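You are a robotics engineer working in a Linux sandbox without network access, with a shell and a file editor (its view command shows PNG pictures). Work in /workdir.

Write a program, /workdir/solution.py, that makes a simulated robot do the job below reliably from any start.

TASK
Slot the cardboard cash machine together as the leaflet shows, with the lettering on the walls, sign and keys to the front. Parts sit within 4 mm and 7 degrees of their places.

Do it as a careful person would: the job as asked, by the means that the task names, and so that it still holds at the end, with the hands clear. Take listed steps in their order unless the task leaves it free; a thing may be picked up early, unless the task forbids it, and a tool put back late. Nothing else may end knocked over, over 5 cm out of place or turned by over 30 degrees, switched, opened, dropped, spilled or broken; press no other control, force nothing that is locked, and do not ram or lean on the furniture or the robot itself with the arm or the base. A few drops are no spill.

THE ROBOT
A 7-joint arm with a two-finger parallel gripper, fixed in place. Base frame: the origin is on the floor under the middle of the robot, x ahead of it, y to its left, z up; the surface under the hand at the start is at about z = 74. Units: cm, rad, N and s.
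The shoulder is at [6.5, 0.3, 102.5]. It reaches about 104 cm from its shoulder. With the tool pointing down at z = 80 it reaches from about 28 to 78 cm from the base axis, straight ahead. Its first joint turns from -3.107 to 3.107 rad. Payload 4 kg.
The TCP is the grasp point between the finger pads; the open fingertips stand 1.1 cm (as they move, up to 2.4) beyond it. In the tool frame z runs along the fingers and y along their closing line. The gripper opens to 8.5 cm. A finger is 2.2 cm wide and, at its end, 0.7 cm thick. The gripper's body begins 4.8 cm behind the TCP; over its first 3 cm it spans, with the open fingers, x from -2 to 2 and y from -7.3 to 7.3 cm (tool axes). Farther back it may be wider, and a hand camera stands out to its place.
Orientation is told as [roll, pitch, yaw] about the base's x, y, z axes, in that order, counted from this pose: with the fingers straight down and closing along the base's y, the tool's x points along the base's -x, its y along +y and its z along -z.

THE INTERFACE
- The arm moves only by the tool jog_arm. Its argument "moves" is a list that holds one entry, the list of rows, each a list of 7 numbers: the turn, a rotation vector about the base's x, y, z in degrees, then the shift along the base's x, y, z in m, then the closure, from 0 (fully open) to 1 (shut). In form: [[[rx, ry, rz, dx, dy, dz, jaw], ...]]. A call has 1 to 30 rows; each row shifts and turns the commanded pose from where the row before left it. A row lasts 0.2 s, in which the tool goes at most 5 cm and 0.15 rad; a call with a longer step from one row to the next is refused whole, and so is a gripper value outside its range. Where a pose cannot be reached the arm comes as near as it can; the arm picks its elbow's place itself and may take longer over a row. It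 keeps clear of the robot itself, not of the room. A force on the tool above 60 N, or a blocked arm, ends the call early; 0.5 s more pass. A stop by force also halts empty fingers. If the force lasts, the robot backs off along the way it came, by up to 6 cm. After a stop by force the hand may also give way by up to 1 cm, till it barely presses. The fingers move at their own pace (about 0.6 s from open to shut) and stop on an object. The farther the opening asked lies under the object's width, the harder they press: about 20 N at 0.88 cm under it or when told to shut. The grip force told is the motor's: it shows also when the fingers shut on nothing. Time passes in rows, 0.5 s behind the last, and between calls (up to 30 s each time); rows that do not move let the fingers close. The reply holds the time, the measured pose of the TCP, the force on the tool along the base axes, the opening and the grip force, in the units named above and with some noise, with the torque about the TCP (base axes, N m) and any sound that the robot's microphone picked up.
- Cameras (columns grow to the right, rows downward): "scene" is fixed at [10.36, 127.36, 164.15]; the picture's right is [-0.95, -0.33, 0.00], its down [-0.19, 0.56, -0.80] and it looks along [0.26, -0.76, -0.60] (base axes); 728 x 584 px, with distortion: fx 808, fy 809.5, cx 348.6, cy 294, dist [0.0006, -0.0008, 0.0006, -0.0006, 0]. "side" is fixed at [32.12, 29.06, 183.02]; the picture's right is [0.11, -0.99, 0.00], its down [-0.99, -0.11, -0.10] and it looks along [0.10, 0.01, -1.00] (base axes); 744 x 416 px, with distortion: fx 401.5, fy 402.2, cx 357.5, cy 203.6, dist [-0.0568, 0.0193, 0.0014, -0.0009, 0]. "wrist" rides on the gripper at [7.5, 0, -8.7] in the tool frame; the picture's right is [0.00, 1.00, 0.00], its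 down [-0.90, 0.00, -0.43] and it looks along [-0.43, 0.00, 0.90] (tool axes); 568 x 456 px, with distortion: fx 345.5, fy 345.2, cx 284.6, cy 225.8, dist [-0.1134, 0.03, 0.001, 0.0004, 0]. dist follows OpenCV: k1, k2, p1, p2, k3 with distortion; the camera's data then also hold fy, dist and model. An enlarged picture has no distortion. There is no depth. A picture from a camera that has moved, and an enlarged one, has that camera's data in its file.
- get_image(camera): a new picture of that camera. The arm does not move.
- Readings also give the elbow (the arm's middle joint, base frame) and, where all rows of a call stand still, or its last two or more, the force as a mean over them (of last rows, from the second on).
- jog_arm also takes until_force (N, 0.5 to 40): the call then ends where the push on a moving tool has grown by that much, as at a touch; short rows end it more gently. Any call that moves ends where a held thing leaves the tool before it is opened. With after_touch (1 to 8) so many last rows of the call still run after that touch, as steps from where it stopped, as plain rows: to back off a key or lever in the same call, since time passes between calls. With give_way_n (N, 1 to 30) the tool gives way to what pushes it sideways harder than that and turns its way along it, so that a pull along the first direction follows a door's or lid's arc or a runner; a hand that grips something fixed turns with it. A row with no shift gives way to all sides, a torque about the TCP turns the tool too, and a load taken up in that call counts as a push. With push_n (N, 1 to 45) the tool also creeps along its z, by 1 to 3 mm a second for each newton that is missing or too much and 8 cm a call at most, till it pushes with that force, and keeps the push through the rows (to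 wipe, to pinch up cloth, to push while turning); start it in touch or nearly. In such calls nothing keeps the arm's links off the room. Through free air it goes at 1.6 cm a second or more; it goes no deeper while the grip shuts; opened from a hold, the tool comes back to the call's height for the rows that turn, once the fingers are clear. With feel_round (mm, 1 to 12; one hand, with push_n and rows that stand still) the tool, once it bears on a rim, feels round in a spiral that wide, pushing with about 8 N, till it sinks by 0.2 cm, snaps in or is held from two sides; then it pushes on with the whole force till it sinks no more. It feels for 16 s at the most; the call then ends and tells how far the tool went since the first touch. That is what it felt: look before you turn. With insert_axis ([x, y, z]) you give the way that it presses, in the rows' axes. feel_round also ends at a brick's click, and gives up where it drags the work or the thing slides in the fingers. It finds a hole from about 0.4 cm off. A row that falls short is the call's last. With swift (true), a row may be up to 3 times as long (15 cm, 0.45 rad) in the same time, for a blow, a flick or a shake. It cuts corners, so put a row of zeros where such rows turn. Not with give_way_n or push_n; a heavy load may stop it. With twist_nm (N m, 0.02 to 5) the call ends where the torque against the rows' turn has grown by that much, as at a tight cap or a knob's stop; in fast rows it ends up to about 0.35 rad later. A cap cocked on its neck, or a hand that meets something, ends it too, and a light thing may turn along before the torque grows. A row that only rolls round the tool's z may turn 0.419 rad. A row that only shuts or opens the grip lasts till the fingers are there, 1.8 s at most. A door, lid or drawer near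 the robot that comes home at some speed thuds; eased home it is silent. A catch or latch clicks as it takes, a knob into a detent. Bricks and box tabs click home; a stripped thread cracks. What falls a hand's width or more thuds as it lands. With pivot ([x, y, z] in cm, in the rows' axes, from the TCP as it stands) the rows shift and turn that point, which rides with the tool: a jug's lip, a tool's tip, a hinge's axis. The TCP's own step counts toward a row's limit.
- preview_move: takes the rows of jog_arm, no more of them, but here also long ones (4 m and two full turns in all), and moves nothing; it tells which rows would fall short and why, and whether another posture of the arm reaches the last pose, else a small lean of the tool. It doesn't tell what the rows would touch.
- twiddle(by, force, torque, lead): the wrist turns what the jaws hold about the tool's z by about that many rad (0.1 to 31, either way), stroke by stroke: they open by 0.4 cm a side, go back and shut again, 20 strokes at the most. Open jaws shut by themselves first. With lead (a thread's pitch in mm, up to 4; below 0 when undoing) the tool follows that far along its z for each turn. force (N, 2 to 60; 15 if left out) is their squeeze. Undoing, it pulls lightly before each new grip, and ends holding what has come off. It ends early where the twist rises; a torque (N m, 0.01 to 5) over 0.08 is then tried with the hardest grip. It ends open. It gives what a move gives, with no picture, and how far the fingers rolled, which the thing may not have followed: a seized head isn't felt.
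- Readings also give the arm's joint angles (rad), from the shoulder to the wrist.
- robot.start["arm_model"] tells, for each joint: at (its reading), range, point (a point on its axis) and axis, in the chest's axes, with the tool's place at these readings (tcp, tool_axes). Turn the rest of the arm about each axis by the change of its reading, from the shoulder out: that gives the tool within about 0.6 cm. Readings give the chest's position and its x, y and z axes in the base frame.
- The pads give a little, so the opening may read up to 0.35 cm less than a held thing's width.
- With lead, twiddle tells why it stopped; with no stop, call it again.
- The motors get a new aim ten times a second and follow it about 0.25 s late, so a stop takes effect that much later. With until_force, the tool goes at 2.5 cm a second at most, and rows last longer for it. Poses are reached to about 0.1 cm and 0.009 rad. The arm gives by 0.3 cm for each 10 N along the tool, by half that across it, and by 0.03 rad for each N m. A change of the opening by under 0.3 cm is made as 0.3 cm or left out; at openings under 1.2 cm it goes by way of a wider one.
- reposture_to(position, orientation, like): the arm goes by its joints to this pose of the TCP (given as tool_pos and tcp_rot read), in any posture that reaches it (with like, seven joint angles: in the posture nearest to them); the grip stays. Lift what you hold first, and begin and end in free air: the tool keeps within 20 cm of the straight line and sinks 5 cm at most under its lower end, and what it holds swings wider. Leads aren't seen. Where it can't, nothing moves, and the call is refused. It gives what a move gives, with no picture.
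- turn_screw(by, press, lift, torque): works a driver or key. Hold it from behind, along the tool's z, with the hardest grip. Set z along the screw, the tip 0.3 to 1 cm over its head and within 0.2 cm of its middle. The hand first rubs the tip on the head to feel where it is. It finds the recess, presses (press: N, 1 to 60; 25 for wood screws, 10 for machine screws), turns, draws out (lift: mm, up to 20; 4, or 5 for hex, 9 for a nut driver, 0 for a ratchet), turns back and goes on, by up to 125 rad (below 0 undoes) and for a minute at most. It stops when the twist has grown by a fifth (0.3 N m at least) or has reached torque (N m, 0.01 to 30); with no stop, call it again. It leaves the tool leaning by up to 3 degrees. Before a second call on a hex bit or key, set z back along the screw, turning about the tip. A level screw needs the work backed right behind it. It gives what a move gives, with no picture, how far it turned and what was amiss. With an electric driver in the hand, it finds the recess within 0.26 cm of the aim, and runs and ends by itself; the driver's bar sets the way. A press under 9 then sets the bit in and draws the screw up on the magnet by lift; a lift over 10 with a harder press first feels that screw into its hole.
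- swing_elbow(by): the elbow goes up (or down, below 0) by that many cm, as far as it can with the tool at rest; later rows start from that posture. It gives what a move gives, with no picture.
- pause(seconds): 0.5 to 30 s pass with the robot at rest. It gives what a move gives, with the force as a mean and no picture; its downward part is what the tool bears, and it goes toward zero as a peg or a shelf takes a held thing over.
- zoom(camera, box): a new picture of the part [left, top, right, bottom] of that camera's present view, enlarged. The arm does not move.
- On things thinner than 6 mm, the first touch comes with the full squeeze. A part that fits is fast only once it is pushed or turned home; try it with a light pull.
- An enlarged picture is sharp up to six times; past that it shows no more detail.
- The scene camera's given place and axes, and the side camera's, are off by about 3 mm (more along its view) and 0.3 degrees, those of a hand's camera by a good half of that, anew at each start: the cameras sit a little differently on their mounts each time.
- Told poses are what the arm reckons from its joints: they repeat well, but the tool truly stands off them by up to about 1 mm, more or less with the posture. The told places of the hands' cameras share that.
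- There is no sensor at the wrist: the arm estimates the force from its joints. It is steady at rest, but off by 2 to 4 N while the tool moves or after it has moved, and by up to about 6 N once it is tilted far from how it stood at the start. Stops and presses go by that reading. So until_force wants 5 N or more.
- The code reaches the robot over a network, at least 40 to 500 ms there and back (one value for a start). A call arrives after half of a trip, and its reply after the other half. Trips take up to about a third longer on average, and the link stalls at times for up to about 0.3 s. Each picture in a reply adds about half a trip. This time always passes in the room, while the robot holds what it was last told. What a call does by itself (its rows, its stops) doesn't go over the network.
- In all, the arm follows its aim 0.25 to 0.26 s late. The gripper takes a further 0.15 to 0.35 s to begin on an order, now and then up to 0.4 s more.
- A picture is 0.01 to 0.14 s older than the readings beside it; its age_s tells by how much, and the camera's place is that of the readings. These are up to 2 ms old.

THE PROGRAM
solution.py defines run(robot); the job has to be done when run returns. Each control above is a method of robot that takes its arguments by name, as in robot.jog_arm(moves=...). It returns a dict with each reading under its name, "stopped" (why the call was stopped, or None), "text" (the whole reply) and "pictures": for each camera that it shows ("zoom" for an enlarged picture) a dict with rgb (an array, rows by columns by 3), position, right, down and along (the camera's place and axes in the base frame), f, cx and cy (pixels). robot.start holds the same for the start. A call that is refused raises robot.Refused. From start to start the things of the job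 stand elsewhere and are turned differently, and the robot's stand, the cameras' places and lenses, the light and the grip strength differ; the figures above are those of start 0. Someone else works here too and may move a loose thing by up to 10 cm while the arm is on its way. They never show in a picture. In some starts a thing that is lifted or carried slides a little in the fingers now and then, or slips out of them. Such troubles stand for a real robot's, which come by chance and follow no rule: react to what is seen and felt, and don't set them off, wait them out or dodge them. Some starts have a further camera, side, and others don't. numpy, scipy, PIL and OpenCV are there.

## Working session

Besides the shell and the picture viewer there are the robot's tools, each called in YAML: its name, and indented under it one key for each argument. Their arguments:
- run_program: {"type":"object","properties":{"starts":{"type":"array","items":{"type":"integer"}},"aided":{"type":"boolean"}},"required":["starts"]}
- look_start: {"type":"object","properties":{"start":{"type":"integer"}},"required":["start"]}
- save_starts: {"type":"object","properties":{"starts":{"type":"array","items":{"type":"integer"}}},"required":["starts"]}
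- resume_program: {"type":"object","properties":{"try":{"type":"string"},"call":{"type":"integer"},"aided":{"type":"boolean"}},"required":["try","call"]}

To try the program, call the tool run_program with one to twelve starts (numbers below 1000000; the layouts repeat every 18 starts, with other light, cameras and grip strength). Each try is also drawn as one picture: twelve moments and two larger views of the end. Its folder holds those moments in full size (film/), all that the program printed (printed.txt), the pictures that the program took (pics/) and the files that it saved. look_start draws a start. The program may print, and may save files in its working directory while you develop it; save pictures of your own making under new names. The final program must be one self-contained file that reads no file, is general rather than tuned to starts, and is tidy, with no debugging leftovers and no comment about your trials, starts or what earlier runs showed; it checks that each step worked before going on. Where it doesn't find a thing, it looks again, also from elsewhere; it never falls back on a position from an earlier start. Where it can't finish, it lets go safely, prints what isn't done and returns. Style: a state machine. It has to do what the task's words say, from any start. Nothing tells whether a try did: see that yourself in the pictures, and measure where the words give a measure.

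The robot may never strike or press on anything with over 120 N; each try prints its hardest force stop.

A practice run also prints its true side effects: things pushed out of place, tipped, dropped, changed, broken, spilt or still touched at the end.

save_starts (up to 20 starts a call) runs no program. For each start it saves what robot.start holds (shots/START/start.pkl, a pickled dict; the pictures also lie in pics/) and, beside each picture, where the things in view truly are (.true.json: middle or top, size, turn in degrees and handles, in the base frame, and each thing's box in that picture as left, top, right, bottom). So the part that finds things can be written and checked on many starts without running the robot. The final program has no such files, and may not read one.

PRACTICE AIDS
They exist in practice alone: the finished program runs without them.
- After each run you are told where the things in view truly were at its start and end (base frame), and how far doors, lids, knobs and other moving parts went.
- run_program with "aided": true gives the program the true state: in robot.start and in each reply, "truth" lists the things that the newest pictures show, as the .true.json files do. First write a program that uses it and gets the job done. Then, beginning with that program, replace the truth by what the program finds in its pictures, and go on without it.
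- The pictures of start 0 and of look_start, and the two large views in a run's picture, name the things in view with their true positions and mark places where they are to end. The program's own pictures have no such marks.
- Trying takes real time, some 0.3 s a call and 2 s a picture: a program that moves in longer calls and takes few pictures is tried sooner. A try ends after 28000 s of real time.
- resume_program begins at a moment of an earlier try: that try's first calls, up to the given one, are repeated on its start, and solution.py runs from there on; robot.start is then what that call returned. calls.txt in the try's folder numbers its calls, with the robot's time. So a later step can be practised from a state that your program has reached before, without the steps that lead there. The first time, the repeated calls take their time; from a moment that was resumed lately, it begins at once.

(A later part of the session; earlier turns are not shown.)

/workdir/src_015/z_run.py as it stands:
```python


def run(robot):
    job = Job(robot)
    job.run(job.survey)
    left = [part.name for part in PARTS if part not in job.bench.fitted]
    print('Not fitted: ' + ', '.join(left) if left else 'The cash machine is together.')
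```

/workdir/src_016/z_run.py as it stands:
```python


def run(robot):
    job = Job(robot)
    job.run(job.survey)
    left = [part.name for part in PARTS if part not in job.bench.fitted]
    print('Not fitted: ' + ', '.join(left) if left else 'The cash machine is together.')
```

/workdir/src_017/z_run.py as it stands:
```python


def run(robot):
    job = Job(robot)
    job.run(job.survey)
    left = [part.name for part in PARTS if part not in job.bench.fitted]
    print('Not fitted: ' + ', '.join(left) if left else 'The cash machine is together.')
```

View /workdir/v/o.png

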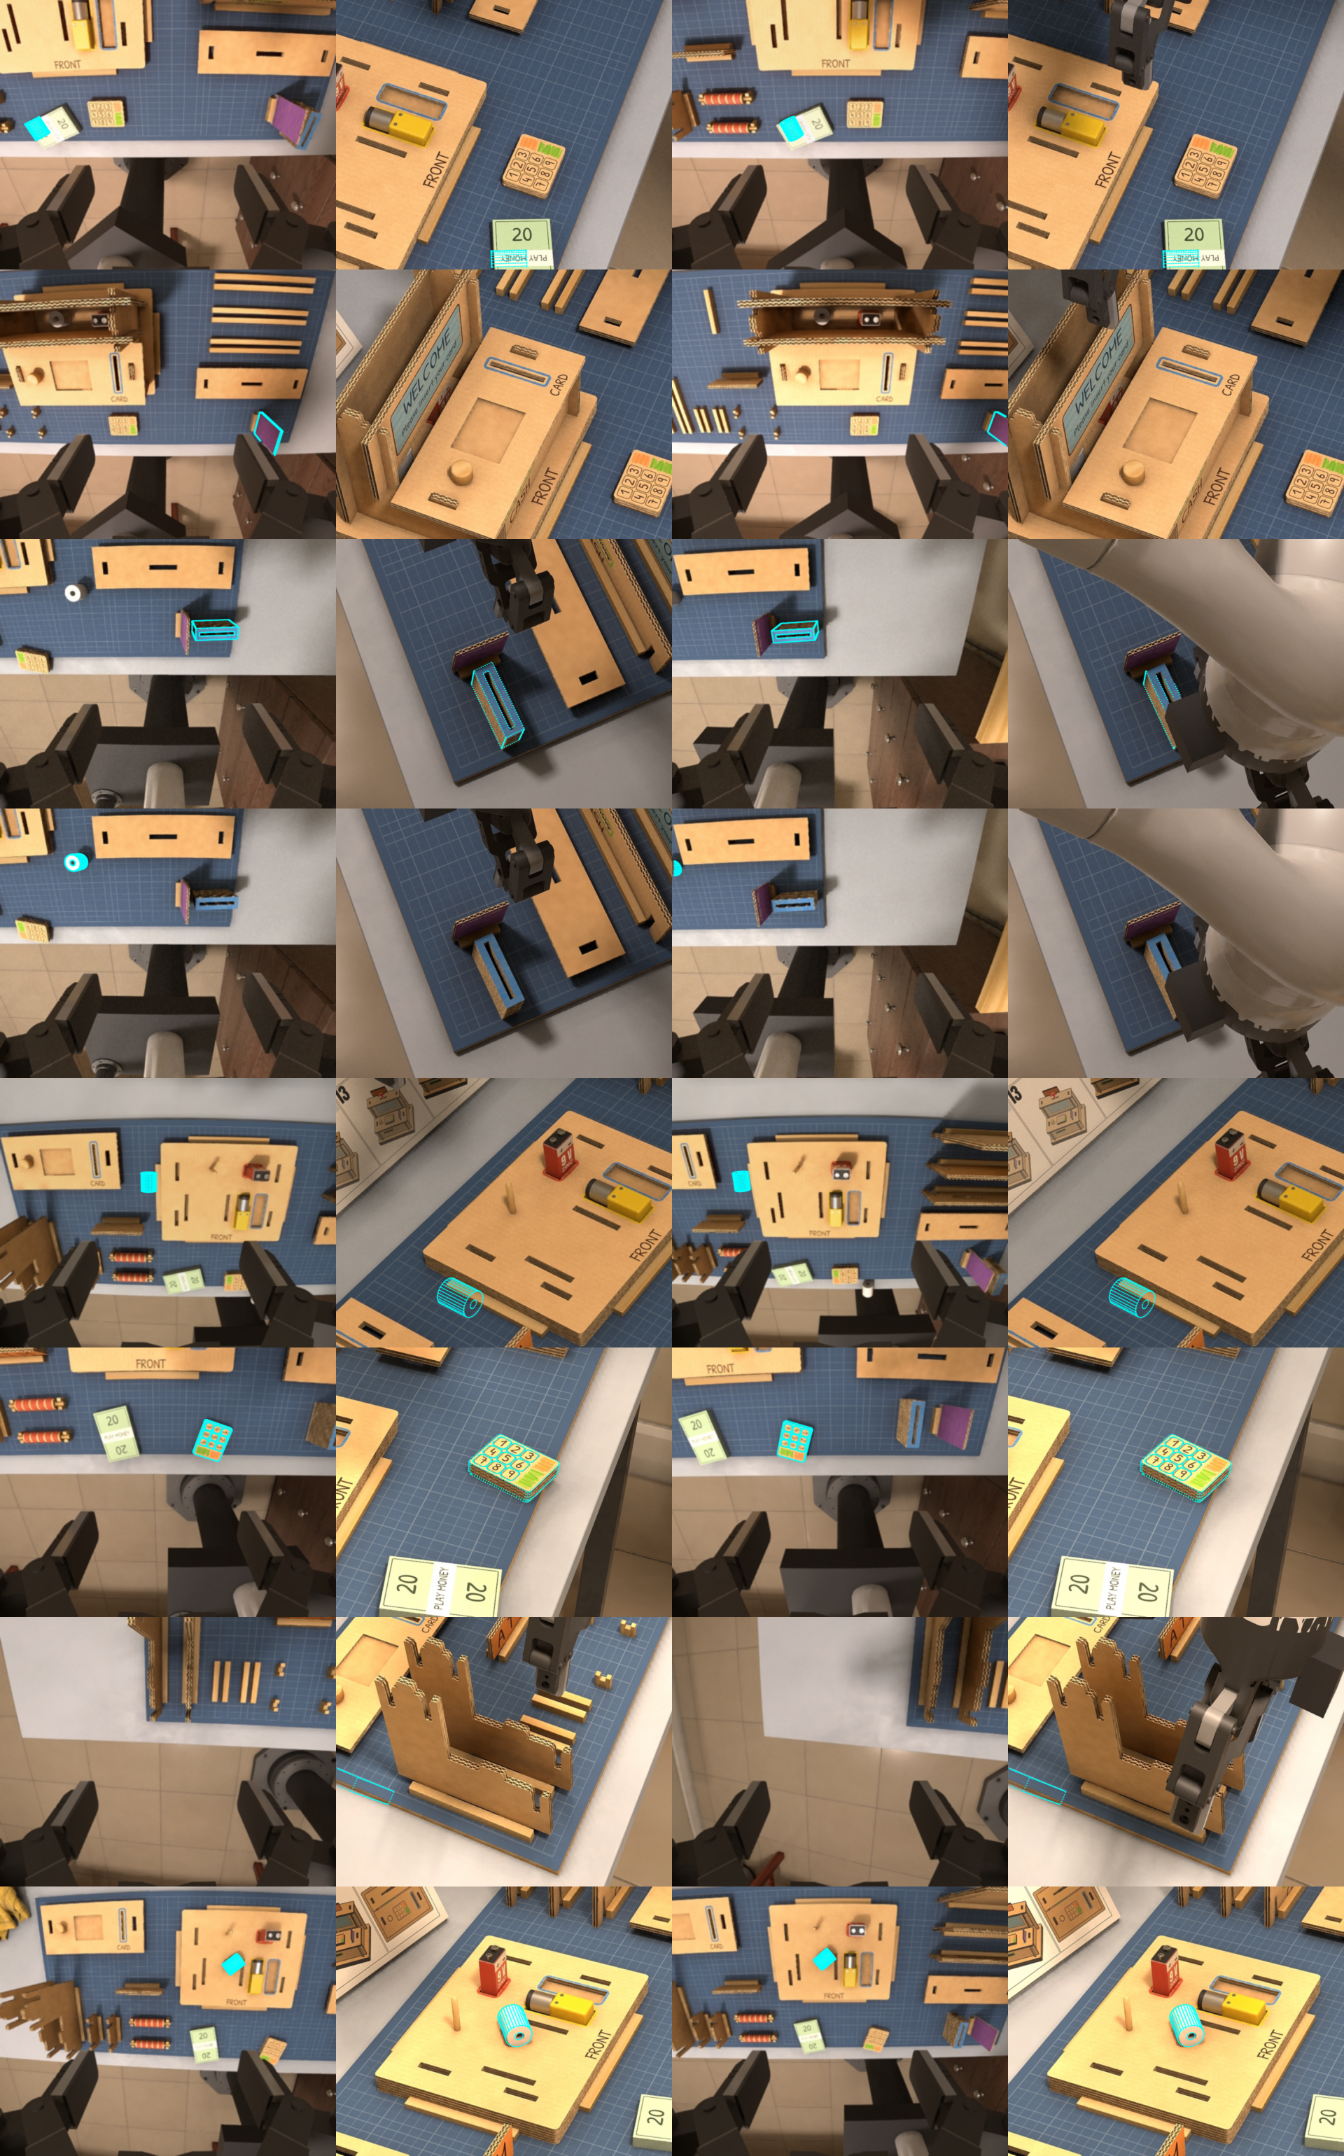

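```bash
cd /workdir && wc -l src/*.py && cat build.py && cat hooks.py && ls runs | tail -20
```

```text
   298 src/a_geom.py
   229 src/b_parts.py
   207 src/c_vision.py
   209 src/d_arm.py
   104 src/e_plan.py
   160 src/e_qgrasp.py
   270 src/f_find.py
   700 src/g_job.py
     7 src/z_run.py
  2184 total
import glob,sys,pickle,base64
# build.py            -> final;  build.py dev [upto=N] [limit=S] [from=RUN:label[:nth]]
src=''.join(open(f).read() for f in sorted(glob.glob('/workdir/src/[a-y]_*.py')))
if sys.argv[1:2]==['dev']:
    o={}
    for a in sys.argv[2:]:
        k,v=a.split('=')
        if k=='from':
            run,label,*n=v.split('/'); L=pickle.load(open(glob.glob(f'/workdir/runs/{run}')[0]+'/log.pkl','rb'))
            call,label,data=[s for s in L['states'] if s[1]==label][int(n[0]) if n else 0]
            o.update(state=base64.b64encode(data).decode(),at=label.split(':')[1],call=call); print('resume',run,'call',call)
        elif k=='tail': o['tail']=v
        else: o[k]=int(v)
    src+='\n\nOPTIONS='+repr(o)+'\n'+open('/workdir/hooks.py').read()+(open(o['tail']).read() if 'tail' in o else '')
else: src+=open('/workdir/src/z_run.py').read()
open('/workdir/solution.py','w').write(src)
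compile(src,'solution.py','exec'); print(len(src.splitlines()),'lines')
import pickle,time,io,base64,zlib,traceback,builtins
np.set_printoptions(precision=2,suppress=True,linewidth=200,floatmode='fixed')
def show(T):
    d=unstep(T); return np.r_[d[:3],np.degrees(d[3:])]
LOG=dict(calls=0,views=[],fits=[],label='',t0=time.time(),states=[],sim=0,brief=[])
_f=open('dev.txt','w',buffering=1)
def log(*a): builtins.print(*a,file=_f)
def print(*a): builtins.print(*a); log('!!',*a)
JOB=[None]
def hook(robot):
    def wrap(name):
        f=getattr(robot,name)
        def g(**k):
            t=time.time(); LOG['calls']+=name!='preview_move' or COUNT_PREVIEW
            try: r=f(**k)
            except robot.Refused as e: log('   REFUSED',name,e); raise
            if 'tool_pos' in r:
                LOG['sim']=r['t']; j=JOB[0]; off=''
                if j is not None and j.held is not None and j.goal is not None:
                    j.arm.note(r); off=f"off {j.bench.kit[:3,:3].T@j.offset()} rot {np.degrees(j.bench.kit[:3,:3].T@Rotation.from_matrix((j.arm.tool@j.held@inv(j.goal))[:3,:3]).as_rotvec())}"
                log(f"   {LOG['calls']} {name[:3]}",len(k['moves'][0]) if 'moves' in k else '',*[f'{x[:2]}={k[x]}' for x in k if x not in('moves','position','orientation','like')],'t',r['t'],off or r['tool_pos'],'F',r['contact_force'],'w',r['gripper_width'],r['grip_force'],*(('q',np.round(r['joint angles'],1).tolist()) if len(k.get('moves',[[0]*9])[0])>8 and 'until_force' not in k else ()),f'{time.time()-t:.0f}s',(r['stopped'] or '')[:48],*[f'{x}:{r[x]}' for x in r if x not in KEYS0 and not x.startswith('stopped')])
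            elif name=='preview_move' and 'fall' in r['text']: log('   preview',len(k['moves'][0]),r['text'][:300])
            return r
        setattr(robot,name,g)
    for n in ('jog_arm','reposture_to','preview_move','zoom','get_image','swing_elbow','pause'): wrap(n)
COUNT_PREVIEW=True
KEYS0={'stopped','text','t','tool_pos','tcp_rot','contact_force','torque','gripper_width','grip_force','joint angles','elbow','chest position','chest axes','pictures',"joints allow a turn about the tool's z of",'mean force','hardest press of base, trunk or arm so far','stops so far'}
_look=Eyes.look
def look(self,name,points=None):
    v=_look(self,name,points); v.call=LOG['calls']
    LOG['views'].append(dict(call=v.call,name=name,T=v.T,tool=self.arm.tool,width=self.arm.width,joints=self.arm.joints,label=LOG['label'])); return v
Eyes.look=look
SHAPES={id(v):k for k,v in list(globals().items()) if isinstance(v,Shape)}
_fit=Fit.__init__
def fit(self,shape,guess,basis,views,*a,**k):
    _fit(self,shape,guess,basis,views,*a,**k)
    if 'seed' not in k: tell(self,shape,guess,basis,views)
_best=Fit.best
def best(*a):
    f=_best(*a); tell(f,*a[:4]); return f
Fit.best=best
def tell(self,shape,guess,basis,views):
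    n=SHAPES.get(id(shape),'group'); calls=[getattr(v,'call',0) for v in views]
    if not LOG.get('quiet'):
        log('     fit',n,calls,show(inv(guess)@self.T),f'{self.support:.2f}/{self.merit:.2f}',self.count,'sd',norm(self.doubt[:3],axis=1))
        LOG['fits'].append(dict(name=n,guess=guess,basis=basis,T=self.T,calls=calls,viewT=[v.T for v in views],label=LOG['label'],support=self.support,matches=[(getattr(m[0],'call',0),m[0].project(apply(self.T,m[1])).astype(np.float32),m[4].astype(np.float32)) for m in self.matches]))
Fit.__init__=fit
def quiet(name,tell=None):
    f=globals()[name]
    def g(*a,**k):
        LOG['quiet']=True; t=time.time()
        try: r=f(*a,**k)
        finally: LOG['quiet']=False
        if tell: log('    ',name,tell(r,*a),f'{time.time()-t:.0f}s')
        return r
    globals()[name]=g
quiet('find_kit'); _find=Bench.find
def find(self,part,views,least):
    LOG['quiet']=True; t=time.time(); LOG['conv']=[]
    try: _find(self,part,views,least)
    finally: LOG['quiet']=False
    log('     find',part.name,len(views),show(self.at[part]) if part in self.at else None,[(round(c,2),*(inv(self.kit)@T)[:3,3].round(1).tolist()) for c,T in sorted(LOG['conv'],key=lambda x:-x[0])[:3]],f'{time.time()-t:.0f}s')
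Bench.find=find
_conv=conviction
def conviction(shape,fit,clues):
    r=float(_conv(shape,fit,clues)); LOG['conv'].append((r,fit.T)); return r
_sway=Bench.sway
def sway(self,*a):
    r=_sway(self,*a); log('     sway',r,np.degrees([self.at[w][1,2] for w in self.swaying()])); return r
Bench.sway=sway
quiet('choose_grasp',lambda g,*a:g and f"c{g.cost:.2f} w{g.width} o{g.opening:.1f} r{g.release:.1f} tcp{g.tool[:3,3]} z{g.tool[:3,2]} cam{g.tool[:3,0]}")
_like=likeness
def likeness(shape,fit,tints):
    r=_like(shape,fit,tints)
    if not LOG.get('quiet'): log(f'     like {r:.2f}')
    return r
class P(pickle.Pickler):
    def persistent_id(self,o):
        if isinstance(o,Part): return ('part',o.name)
        if o is JOB[0].robot: return ('robot',0)
        if isinstance(o,np.ndarray):
            if o.size>20000: return ('none',0)
            for p in PARTS:
                if o is p.rack: return ('rack',p.name)
        if isinstance(o,type) and globals().get(o.__name__) is o and o.__name__ in('Job','Arm','Eyes','Pilot','Bench','Chain','View','Grasp','Hunt'): return ('class',o.__name__)
def snapshot(j):
    b=io.BytesIO(); P(b,protocol=2).dump(j); return zlib.compress(b.getvalue())
def restore(data,robot):
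    PART={p.name:p for p in PARTS}
    class U(pickle.Unpickler):
        def persistent_load(self,i): return {'part':lambda:PART[i[1]],'robot':lambda:robot,'none':lambda:None,'rack':lambda:PART[i[1]].rack,'class':lambda:globals()[i[1]]}[i[0]]()
    return U(io.BytesIO(zlib.decompress(data))).load()
class Halt(BaseException): pass
def trace(name):
    f=getattr(Job,name)
    def g(self):
        JOB[0]=self; LOG['label']=f'{self.part.name if self.part else ""}:{name}'
        if name=='choose' and len(self.bench.fitted)>=LOG.get('upto',99): raise Halt
        if time.time()-LOG['t0']>LOG.get('limit',1e9): raise Halt
        log(f"== {LOG['label']} call {LOG['calls']} real {time.time()-LOG['t0']:.0f}")
        try: LOG['states'].append((LOG['calls'],LOG['label'],snapshot(self)))
        except Exception as e: log('snapshot failed',e)
        if name=='choose': dump()
        r=f(self)
        if name=='verify' and self.part in self.bench.at: log('     seated',self.part.name,show(inv(self.part.place)@self.bench.at[self.part]))
        return r
    setattr(Job,name,g)
for n in [n for n in 'survey choose scan plan approach grip carry align align_again insert release verify recover finish set_down put_back inspect'.split() if hasattr(Job,n)]: trace(n)
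def dump(**k): pickle.dump({**LOG,**k},open('log.pkl','wb'))
def run(robot):
    hook(robot); LOG.update(OPTIONS)
    if 'state' in OPTIONS:
        j=restore(base64.b64decode(OPTIONS['state']),robot); state=getattr(j,OPTIONS['at']); LOG['calls']=OPTIONS['call']; LOG['state']=None
    else: j=Job(robot); state=j.survey
    JOB[0]=j
    try: j.run(state)
    except Halt: pass
    except Exception: print(traceback.format_exc()[-900:])
    finally: dump(kit=j.bench.kit,mounts=j.eyes.mounts)
    builtins.print('fitted',len(j.bench.fitted),'sim',LOG['sim'],'real',round(time.time()-LOG['t0']))
PATIENCE=OPTIONS.get('patience',3)
014_start0
014_start3
014_start5
014_start9
015_start1
015_start10
015_start14
015_start8
016_start1
016_start14
016_start20
016_start22
017_start23
017_start24
017_start25
017_start27
017_start28
017_start29
017_start31
017_start34
```

```bash
cd /workdir && cat src/g_job.py | head -520
```

```text
# ----------------------------------------------------------------------------
# What is known of the work
# ----------------------------------------------------------------------------

class Bench:
    """The kit's pose, and each part's pose in the kit's frame, kept up to date by looking.

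    leads: poses near which a missing part may be. doubted: poses that a closer look did not bear out.
    """

    def __init__(self, arm, eyes):
        self.arm, self.eyes = arm, eyes
        self.kit = None
        self.at = {p: p.rack for p in PARTS if p.rack is not None}
        self.fitted, self.leads, self.doubted = set(), defaultdict(list), defaultdict(list)

    def bodies(self, *without, kit=None):
        """Everything that is known to stand on the table, with its pose."""
        kit = self.kit if kit is None else kit
        return [(shape, kit) for shape in (ROOM, CUTTING_MAT, FIXTURES, BASE)] \
            + [(p.shape, kit @ T) for p, T in self.at.items() if p not in without]

    def missing(self):
        return [p for p in PARTS if p not in self.at]

    def loose(self):
        return [p for p, T in self.at.items() if p not in self.fitted and not in_rack(p, T)]

    def lose(self, part):
        self.fitted.discard(part)
        self.leads[part].append(self.at[part])
        self.doubted[part].append(self.at.pop(part))

    def take(self, part):
        del self.at[part]
        self.leads[part], self.doubted[part] = [], []

    def sites(self, part):
        """The points round which a missing part is likely to lie."""
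        points = [np.minimum(T[:3, 3], (np.inf, np.inf, 6)) for T in self.leads[part]]
        return points[:1] + [p for p in points[-1:] if norm((p - points[0])[:2]) > 6]

    def set_scene_camera(self, views):
        fit = Fit(Group(racked()), self.kit, spread(0.4, 0.3, pivot=apply(inv(self.kit), views[0].eye)),
                  views, most=500)
        self.eyes.mounts['scene'] = inv(views[0].told) @ self.kit @ inv(fit.T) @ views[0].T

    def find(self, part, views, least):
        """Search the views for a missing part, and take the best pose if it has the least conviction asked."""
        clues = [Clues(view, self.kit, self.bodies()) for view in views]

        def worth(fit):
            doubts = sum(all(np.less(apart(self.kit @ T, fit.T), (1, 20))) for T in self.doubted[part])
            return conviction(part.shape, fit, clues) - 0.06 * doubts

        found = [(worth(fit), fit.T) for fit in (self.sight(part, at, views) for at in self.leads[part][-3:])]
        if not any(w > SURE + 0.05 for w, _ in found):
            for fits in search(part.shape, clues, self.sites(part)):
                found += [(worth(fit), fit.T) for fit in fits]
                if not self.leads[part] and any(w > SURE + 0.05 for w, _ in found):
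                    break
        best, T = max(found, key=lambda f: f[0], default=(0, None))
        if best > least:
            self.lay(part, T)

    def lay(self, part, T):
        self.at[part] = levelled(part.shape, inv(self.kit) @ T, Relief(self.kit, self.bodies(part)))

    def sight(self, part, at, views):
        """The fit of a part that was last seen at a pose of the kit's frame."""
        shape, up = part.shape, at[2, :3]
        hinge = np.abs(np.cross(up, shape.prisms[0].axes[2]))
        if in_rack(part, at) or (shape in PANELS and hinge.max() > 0.98):
            wide, narrow = (spread((s, s, s) - 0.5 * s * np.abs(up), lean * hinge + 0.3 + 0.4 * np.abs(up),
                                   pivot=shape.foot(at)) for s, lean in ((0.25, 5), (0.13, 4 if shape is CARD else 0.6)))
        else:
            level = np.abs(up).max() > 0.9999
            wide, narrow = (spread((s, s, 0.06 if level else 0.15), (0.2, 0.2, 8 * s) if level else 8 * s, at[:3, :3].T)
                            for s in (0.4, 0.15))

        def fitted(guess, basis):
            return Fit.best(shape, guess, basis, views, self.bodies(part))

        near = fitted(self.kit @ at, narrow)
        if in_rack(part, at) and near.support > 0.9:
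            return near
        moved = fitted(fitted(self.kit @ at, wide).T, narrow)
        return moved if moved.merit > near.merit + 0.02 * in_rack(part, at) else near

    def confirm(self, part, view):
        """The pose in which a close view shows a part, or None if it is not there."""
        fit = self.sight(part, self.at[part], [view])
        if part.rack is not None:
            return fit.T if fit.support > 0.72 else None
        return fit.T if likeness(part.shape, fit, [Clues(view, self.kit, self.bodies(part))]) > 0.5 else None

    def check_loose(self, view, without):
        """Forget the loose parts that the view shows to be gone from their places."""
        clues = Clues(view, self.kit, self.bodies())
        for part in self.loose():
            T, others = self.kit @ self.at[part], self.bodies(part)
            points = apply(T, thinned(part.shape.edges[:, 0], 60))
            if part is not without and view.sees(points, others).mean() > 0.8:
                fit = Fit(part.shape, T, spread(0.15, 2), [view], others, 120)
                if likeness(part.shape, fit, [clues]) < 0.45:
                    self.lose(part)

    def review(self, views):
        """Strike the parts that the views show to be gone, or out of place, from those that are fitted."""
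        for part in (p for p in PARTS if p in self.fitted):
            fit = Fit.best(part.shape, self.kit @ self.at[part], spread(0.15, 1.5), views, self.bodies(part)[3:])
            if fit.count > 100 and fit.support < 0.55:
                self.lose(part)
            elif fit.count > 100 and misplaced(part, inv(self.kit) @ fit.T) > 1.3:
                self.at[part] = inv(self.kit) @ fit.T
                self.fitted.remove(part)

    def swaying(self):
        """The side walls, as long as they are free to lean."""
        braced = any(p.shape is BACK for p in self.fitted)
        return [p for p in PARTS if p.shape is SIDE and p in self.fitted and not braced]

    def close_up(self, part, T, stage=None):
        """Views of a part near its place, or near a stage, and the pose of the kit that they show there."""
        at = part.place if stage is None else stage
        point, entry = apply(at, part.shape.foot(at)), part.ways[0][0] if stage is None else Z
        around, corners = np.array([X, -X, Y, -Y]), apply(T, part.shape.corners)
        wrist, scene = (self.eyes.look(name, np.vstack([corners, apply(self.kit, point + entry + r * around)]))
                        for name, r in (('wrist', 6.5), ('scene', 4.5)))
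        firm = [p for p in PARTS if p in self.fitted and p not in self.swaying()
                and p.rack is not None and p.shape not in (ROLLER, CARD)]
        frame = Group([(BASE if stage is None else FIXTURES, np.eye(4)), *((p.shape, p.place) for p in firm)])
        others = [(p.shape, self.kit @ at) for p, at in self.at.items() if p not in (*firm, part)]
        others.append((part.shape, T))
        fit = Fit(frame, self.kit, spread((0.15, 0.15, 0.08), (0.08, 0.08, 0.15), pivot=point), [wrist], others, 500)
        kit = fit.T if fit.support > 0.5 else self.kit
        aside = Fit(frame, kit, spread(0.2, 0.1, pivot=point), [scene], others, 500)
        scene.T = kit @ inv(aside.T) @ scene.T
        if max(fit.support, aside.support) < 0.5 and stage is None:
            raise Setback('the machine is not where it was')
        return [wrist, scene] if aside.support > 0.6 and aside.count > 60 else [wrist], kit

    def in_hand(self, part, T, views, kit):
        """The fit of a held part that was at the pose T. The pads set a thin part square, but not a wide one."""
        tool, bodies = inv(T) @ self.arm.tool, self.bodies(kit=kit)[3:]
        axes, middle = tool[:3, :3], apply(tool, (0, 0, tip(self.arm.width) - 0.8))

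        def fitted(guess, shift, degrees):
            twist = 0.6 * degrees if self.arm.width > 1 else 0.15
            basis = spread((shift, 0.025, shift), (twist, degrees, twist), axes, middle)
            return Fit.best(part.shape, guess, basis, views, bodies)

        best = fitted(T, 0.08, 0.8)
        for shift, degrees in ((0.35, 4), (1.0, 12)):
            slid = fitted(fitted(T, shift, degrees).T, 0.08, 0.8)
            best = slid if slid.merit > best.merit + 0.04 else best
            if best.support > 0.8:
                break
        return best

    def seat(self, part, T, views, kit):
        """The kit's pose as it would be if the parts that take this one sat just in their places."""
        hosts = [p for p in PARTS if p.name in part.hosts]
        if not hosts:
            return kit
        fit = Fit(Group((p.shape, p.place) for p in hosts), kit,
                  spread((0.05, 0.07, 0.03), (0.05, 0.05, 0.2), pivot=part.place[:3, 3]), views,
                  [*self.bodies(part, *hosts, kit=kit)[3:], (part.shape, T)], 400)
        return fit.T if fit.support > 0.5 else kit

    def sway(self, part, T, views, kit):
        """How far off their places the side walls stand, at the height at which a cross wall meets them."""
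        walls, basis = self.swaying(), spread((0.05, 0.03, 0.03), (2, 0.1, 0.2), pivot=-7.2 * Z)
        for wall in walls:
            fit = Fit.best(SIDE, kit @ wall.place, basis, views, [*self.bodies(wall, kit=kit)[3:], (part.shape, T)])
            if fit.count > 40 and fit.support < 0.5:
                self.lose(wall)
                raise Setback(f'the {wall.name} is not where it was')
            self.at[wall] = inv(kit) @ fit.T
        leans = np.degrees([self.at[wall][1, 2] for wall in walls])
        if np.ptp(leans) > 3:
            self.fitted.remove(walls[np.abs(leans).argmax()])
            raise Setback('a side wall leans')
        meetings = [np.array([part.place[0, 3], wall.place[1, 3], max(part.gates)]) for wall in walls]
        return np.mean([apply(self.at[w] @ inv(w.place), p) - p for w, p in zip(walls, meetings)], 0)

    def stages(self, part):
        """Sets of poses in which a part can be set down to be taken anew, the most upright first, with their gates."""
        shape, bodies = part.shape, self.bodies(part)[2:]
        obstacles, points = Obstacles(bodies), grid(CUTTING_MAT.low + 4, CUTTING_MAT.high - 4, 1.0, MAT + 1)

        def standing(point, turns):
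            poses = (self.kit @ pose((*point[:2], MAT - (shape.corners @ R[2]).min()), R) for R in turns)
            return [T for T in poses if obstacles.gap(shape, T, 0.1) > 0.02]

        if shape in PANELS:
            normal = shape.prisms[0].axes[2]
            for angles in ((0,), (90, -90)):
                turns = [H @ turn(normal, angle) for H in HALF_TURNS for angle in angles]
                yield standing(part.rack[:3, 3], turns), {0.9: np.where(normal[:2], 0.08, 0.3)}
        handy = np.abs(norm((apply(self.kit, points) - self.arm.chain.shoulder)[:, :2], axis=1) - 45)
        spot = points[np.argmax(obstacles.gaps(apply(self.kit, points), 13) - 0.3 * handy)]
        for R in ATTITUDES:
            size = np.abs(R @ (shape.high - shape.low))
            if size[2] < 4 * size[:2].min():
                yield standing(spot, [turn(Z, heading) @ R for heading in range(0, 360, 45)]), OPEN_GROUND


SURE = 0.87
OPEN_GROUND = {1.2: (1, 1)}


def in_rack(part, T):
    return part.rack is not None and all(np.less(apart(part.rack, T), (1.5, 12)))


def levelled(shape, T, relief):
    """The pose made exact, if the shape lies nearly flat on what is under it. A spindle's own turn is free."""
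    if shape in SPINDLES:
        axis = np.eye(3)[SPINDLES[shape]]
        across = np.roll(axis, 1)
        T = T @ pose(R=turn(axis, np.degrees(np.arctan2(T[2, :3] @ np.cross(axis, across), T[2, :3] @ across))))
    k = np.abs(T[2, :3]).argmax()
    up = T[:3, k] * np.sign(T[2, k])
    flat = pose(T[:3, 3], Rotation.align_vectors([Z], [up])[0].as_matrix() @ T[:3, :3])
    flat, tipped_over = (relief.rest(shape, flat[None], tilts)[0] for tilts in ((), (8,)))
    steady = apply(flat - tipped_over, shape.middle)[2] < 0.04
    return flat if steady and up[2] > np.cos(np.radians(10)) and abs(flat[2, 3] - T[2, 3]) < 0.3 else T


def misplaced(part, T):
    """How far a pose in the kit's frame is from the part's place, as a share of what is allowed."""
    shift = norm(np.maximum((T - part.place)[:3, 3], (-np.inf, -np.inf, 0)))
    axis = SPINDLES.get(part.shape)
    angle = min(apart(part.place @ twin, T)[1] for twin in part.twins) if axis is None \
        else np.degrees(np.arccos(min(1, abs(T[axis, axis]))))
    return max(shift / 0.4, angle / 7)


class Hunt:
    """The odds of where a seat truly lies along x and y, counted from where it was seen."""

    PLACES = 0.03 * np.arange(-20, 21)

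    def __init__(self, gates):
        self.gates, self.play = gates, np.min(list(gates.values()), 0)
        r = np.hypot(*np.meshgrid(*(self.PLACES / max(0.06, 0.55 * p) for p in self.play), indexing='ij'))
        self.odds = np.exp(-0.5 * r ** 2) + 0.04 * np.exp(-0.5 * (r / 3) ** 2)

    def chances(self, aims, play):
        """Along one axis: the chance that the part goes in, for each aim and each place of the seat."""
        return expit((play - np.abs(np.subtract.outer(aims, self.PLACES))) / 0.025)

    def aim(self):
        along_x, along_y = (self.chances(self.PLACES, p) for p in self.play)
        i, j = np.unravel_index((along_x @ self.odds @ along_y.T).argmax(), self.odds.shape)
        return np.array([self.PLACES[i], self.PLACES[j], 0])

    def caught(self, at, height):
        """Learn from a try that ended at a height: it passed the gates above, and not the next one."""
        for gate, play in sorted(self.gates.items(), reverse=True):
            chance = np.outer(self.chances(at[0], play[0]), self.chances(at[1], play[1]))
            if gate < height + 0.8:
                self.odds *= 1 - 0.9 * chance
                break
            self.odds *= 0.2 + chance


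# ----------------------------------------------------------------------------
# The job, as a state machine: each state does one step and names the next
# ----------------------------------------------------------------------------

PATIENCE = 10
SLIDING = np.array([1, 0, 1, 0, 1, 0])


class Job:
    """held: the part's pose in the tool's frame. goal, way: where it is to go, and how, as last seen."""

    def __init__(self, robot):
        self.robot, self.arm = robot, Arm(robot)
        self.eyes, self.pilot = Eyes(robot, self.arm), Pilot(self.arm)
        self.bench = Bench(self.arm, self.eyes)
        self.part = self.grasp = self.held = self.goal = self.way = self.hunt = None
        self.setbacks, self.shunned, self.looks, self.inspected = Counter(), defaultdict(list), 0, True

    def run(self, state):
        while state:
            try:
                state = state()
            except (Setback, self.robot.Refused) as trouble:
                print(f'{self.part.name if self.part else "survey"}: {trouble}')
                self.setbacks[self.part] += 1
                state = None if state == self.finish else self.recover
            if state and self.setbacks[self.part] >= PATIENCE:
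                state = self.finish

    @property
    def staging(self):
        """Whether the part is to be set down elsewhere than in its place."""
        return self.grasp.gates is not None

    @property
    def gates(self):
        return self.grasp.gates or self.part.gates

    # Moving

    def vantage(self, point, distance, heading=180):
        """A pose for looking at a point of the kit."""
        kit = self.bench.kit
        ahead = np.degrees(np.arctan2(kit[1, 0], kit[0, 0]))
        return self.pilot.vantage(apply(kit, point), distance, ahead + heading, self.eyes.on_hand)

    def holding(self):
        return self.held is not None and self.arm.squeeze > 2 and self.arm.width > 0.12

    def check_hold(self):
        if not self.holding():
            raise Setback('it has slipped out of the fingers')

    def fly(self, goal, opening=OPEN, then=()):
        if self.held is None:
            self.arm.set_jaw(opening)
            movers = [(hand(round(opening, 1)), np.eye(4))]
        else:
            movers = [(hand(self.grasp.width), np.eye(4)), (self.part.shape, self.held)]
        if not self.pilot.fly(goal, Obstacles(self.bench.bodies()), movers, then):
            raise Setback('the arm was stopped on its way')

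    def backed_off(self, tool, T):
        """The tool's pose drawn back until its fingers are clear of the part at the pose T."""
        part = Obstacles([(self.part.shape, T)])
        poses = [tool @ pose((0, 0, -back)) for back in np.arange(1.0, 10, 0.5)]
        return next((P for P in poses if room(part, 0, [P]) >= 0.5), poses[-1]) @ pose((0, 0, -1.2))

    def set_out(self):
        self.goal, self.way, self.hunt, self.looks = self.grasp.goal, self.grasp.way, Hunt(self.gates), 0

    def way_out(self):
        """The direction in which the held part left where it was."""
        up = self.grasp.taken[:3, 2]
        return up if up[2] > 0.975 else Z

    def offset(self):
        """Where the held part's foot is, counted from its goal."""
        foot = self.part.shape.foot(self.goal)
        return apply(self.arm.tool @ self.held, foot) - apply(self.goal, foot)

    def engaged(self):
        """Whether the held part is so far into its seat that drawing it out might lift its neighbours."""
        offset = self.offset()
        return not self.staging and offset[2] < max(self.part.gates) - 0.8 \
            and norm(offset - along(self.way, offset[2])) < 0.7

    def steer(self, offsets, square=False, **options):
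        """Take the held part's foot through offsets from its goal. square: also turn the part as it is to sit."""
        R, foot = (self.goal if square else self.arm.tool @ self.held)[:3, :3], self.part.shape.foot(self.goal)
        origin = apply(self.goal, foot) - R @ foot
        free = self.arm.move(*(pose(origin + d, R) @ inv(self.held) for d in offsets), **options)
        self.check_hold()
        return free

    # Finding the work

    def survey(self):
        """Find the kit, and learn how the cameras truly sit."""
        bench, eyes = self.bench, self.eyes
        scene = eyes.look('scene') if self.setbacks else eyes.lenses['scene']
        fit = find_kit(scene)
        if fit.support < 0.6:
            raise Setback('the kit is not to be seen')
        bench.kit = pose(np.r_[fit.T[:2, 3], SURFACE - TABLE], turn(Z, np.degrees(unstep(fit.T)[5])))
        if self.arm.joints[1] < -0.3 or abs(self.arm.joints[2]) > 0.9:
            self.arm.reposture(self.vantage((-8, -15, 0), 40))
        sightings, pads = [], []
        for heading in (-90, 90, 180):
            self.fly(self.vantage((0, 0, 0), 27, heading))
            view = eyes.look('wrist', apply(bench.kit, BASE.corners))
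            sightings.append((view, Fit(BASE, bench.kit, spread(0.6, 0.7), [view], most=500)))
        for prism in PADS.prisms:
            view = eyes.look('wrist', apply(self.arm.tool, Shape(prism).corners))
            view.hand = []
            basis = spread(0.3, 0.3, pivot=eyes.on_hand[:3, 3])
            pads.append((view, Fit(PADS, self.arm.tool, basis, [view]), self.arm.tool))
        if min(fit.support for _, fit in sightings) < 0.6:
            raise Setback('the base is not clearly seen')
        bench.kit, eyes.mounts['wrist'] = calibrate(sightings, bench.kit, pads)
        bench.set_scene_camera([scene])
        return self.choose

    def choose(self):
        """Take up the next part of the leaflet."""
        left = [p for p in PARTS if p not in self.bench.fitted]
        if not left:
            return self.finish if self.inspected else self.inspect
        self.part, self.grasp = left[0], None
        return self.scan if self.bench.missing() else self.plan

    def scan(self):
        """Look for the missing parts: round where they last were, then along the table, ever further afield."""
        bench, views = self.bench, []
        sweeps = [(site + np.array([-8 * Y, -9 * X, 8 * Y]), 33) for p in bench.missing() for site in bench.sites(p)]
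        sweeps += [(np.linspace((x, first, MAT), (x, last, MAT), count), distance) for x, first, last, count, distance
                   in ((-18, -42, 8, 5, 31), (-4, -48, 42, 6, 44), (-26, -48, 42, 6, 44))]
        while sweeps and bench.missing():
            stops, distance = sweeps.pop(0)
            if apply(inv(bench.kit), self.arm.tool[:3, 3])[1] > stops[:, 1].mean():
                stops = stops[::-1]
            for i, stop in enumerate(stops):
                self.fly(self.vantage(stop, distance))
                views.append(self.eyes.look('wrist'))
                if i in (0, len(stops) - 1):
                    far = stops[[len(stops) // 2, -1 - i]] + np.reshape(np.c_[rect(0, 0, 18, 10), np.zeros(4)], (4, 1, 3))
                    views.append(self.eyes.look('scene', apply(bench.kit, np.vstack(far))))
            for part in bench.missing():
                bench.find(part, views, SURE if sweeps else SURE - 0.17)
        if self.part in bench.missing():
            raise Setback('it is nowhere to be seen')
        return self.plan

    def inspect(self):
        """Look the machine over: what has been knocked out of its place has to be fitted again."""
        bench, views, fitted = self.bench, [], set(self.bench.fitted)
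        corners = np.vstack([apply(T, shape.corners) for shape, T in bench.bodies(*(set(PARTS) - fitted))[3:]])
        for heading in (-90, 90, 180):
            self.fly(self.vantage((0, 0, 6), 36, heading))
            views.append(self.eyes.look('wrist', corners))
        bench.review([*views, self.eyes.look('scene', corners)])
        for part in fitted - bench.fitted:
            print(f'{part.name}: it is no longer in its place')
            self.setbacks[part] += 1
        self.inspected = True
        return self.choose

    # Taking a part

    def plan(self):
        """Choose a grasp that serves at the part's place too; failing that, one to set it down anew."""
        at = self.bench.at[self.part]
        if self.bench.fitted and not self.inspected:
            return self.inspect
        if misplaced(self.part, at) < 0.8:
            return self.verify
        self.grasp = self.fitting(self.bench.kit @ at) or self.regrasp(self.bench.kit @ at)
        return self.approach

    def fitting(self, here):
        """The best grasp that takes the part from a pose into its place, or None."""
        part, kit, chain = self.part, self.bench.kit, self.arm.chain
        places, bodies = [kit @ part.place @ twin for twin in part.twins], self.bench.bodies(part)
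        takes = [here] + [tipped(chain, part, here)] * (in_rack(part, inv(kit) @ here) and part.shape in (SIDE, BACK))
        best, least = None, np.inf
        for extra, (way, taken) in enumerate((w, t) for w in part.ways for t in takes):
            grasp = choose_grasp(chain, part, here, taken, places, way @ kit[:3, :3].T, bodies, self.shunned[part])
            if grasp and grasp.cost + 0.3 * extra < least:
                best, least = grasp, grasp.cost + 0.3 * extra
            if least < 1.7:
                break
        return best

    def regrasp(self, here):
        """A grasp that sets the part down so that it can be fitted from there, if need be by further stages."""
        part, bodies, stages = self.part, self.bench.bodies(self.part), list(self.bench.stages(self.part))

        @lru_cache(None)
        def serving(i, moves):
            return [T for T in stages[i][0] if (self.fitting(T) if moves == 1 else leading(T, moves - 1))]

        def leading(T, moves):
            for i, (_, gates) in enumerate(stages):
                way = np.outer((max(gates), 0), Z)
                found = choose_grasp(self.arm.chain, part, T, T, serving(i, moves), way, bodies, self.shunned[part])
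                if found:
                    found.gates = gates
                    return found
            return None

        self.setbacks[part] += 1
        grasp = leading(here, 1) or leading(here, 2) or leading(here, 3)
        if grasp is None:
            self.bench.lose(part)
            raise Setback('there is no way to take hold of it')
        return grasp

    def approach(self):
        """Bring the open hand before the part, and see that all is as it was."""
        part, bench, grasp = self.part, self.bench, self.grasp
        here, tool = bench.kit @ bench.at[part], grasp.taken @ grasp.tool
        before = self.backed_off(tool, here)
        self.fly(self.arm.chain.within_reach(before, NEAREST - 0.5, FARTHEST + 0.2), grasp.opening,
                 [tool, shifted(tool, 2.5 * Z)])
        seen = bench.confirm(part, self.eyes.look('wrist', apply(here, 1.15 * part.shape.corners)))
        loose = [p for p in bench.loose() if p is not part]
        if loose:
            corners = np.vstack([apply(bench.kit @ bench.at[p], 1.3 * p.shape.corners) for p in loose])
            bench.check_loose(self.eyes.look('scene', corners), part)
        if seen is None:
            bench.lose(part)
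        gone = [p.name for p in (part, *loose) if p not in bench.at]
        if gone:
            raise Setback(f'the {gone[0]} is not where it was')
        shift, angle = apart(here, seen)
        if shift > 0.6 or angle > 6:
            bench.lay(part, seen)
            raise Setback('it has been shifted')
        grasp.taken = seen @ inv(here) @ grasp.taken
        return self.grip

    def grip(self):
        """Go in with care, close the fingers, and check what is between them."""
        arm, grasp = self.arm, self.grasp
        tool = grasp.taken @ grasp.tool
        back = -apply(inv(tool), arm.tool[:3, 3])[2]
        arm.move(tool @ pose((0, 0, 0.4 - back)))
        for goal in (tool @ pose((0, 0, -0.5)), tool):
            arm.move(goal, stride=0.45, until_force=7)
            if apart(arm.tool, goal)[0] > 0.35:
```

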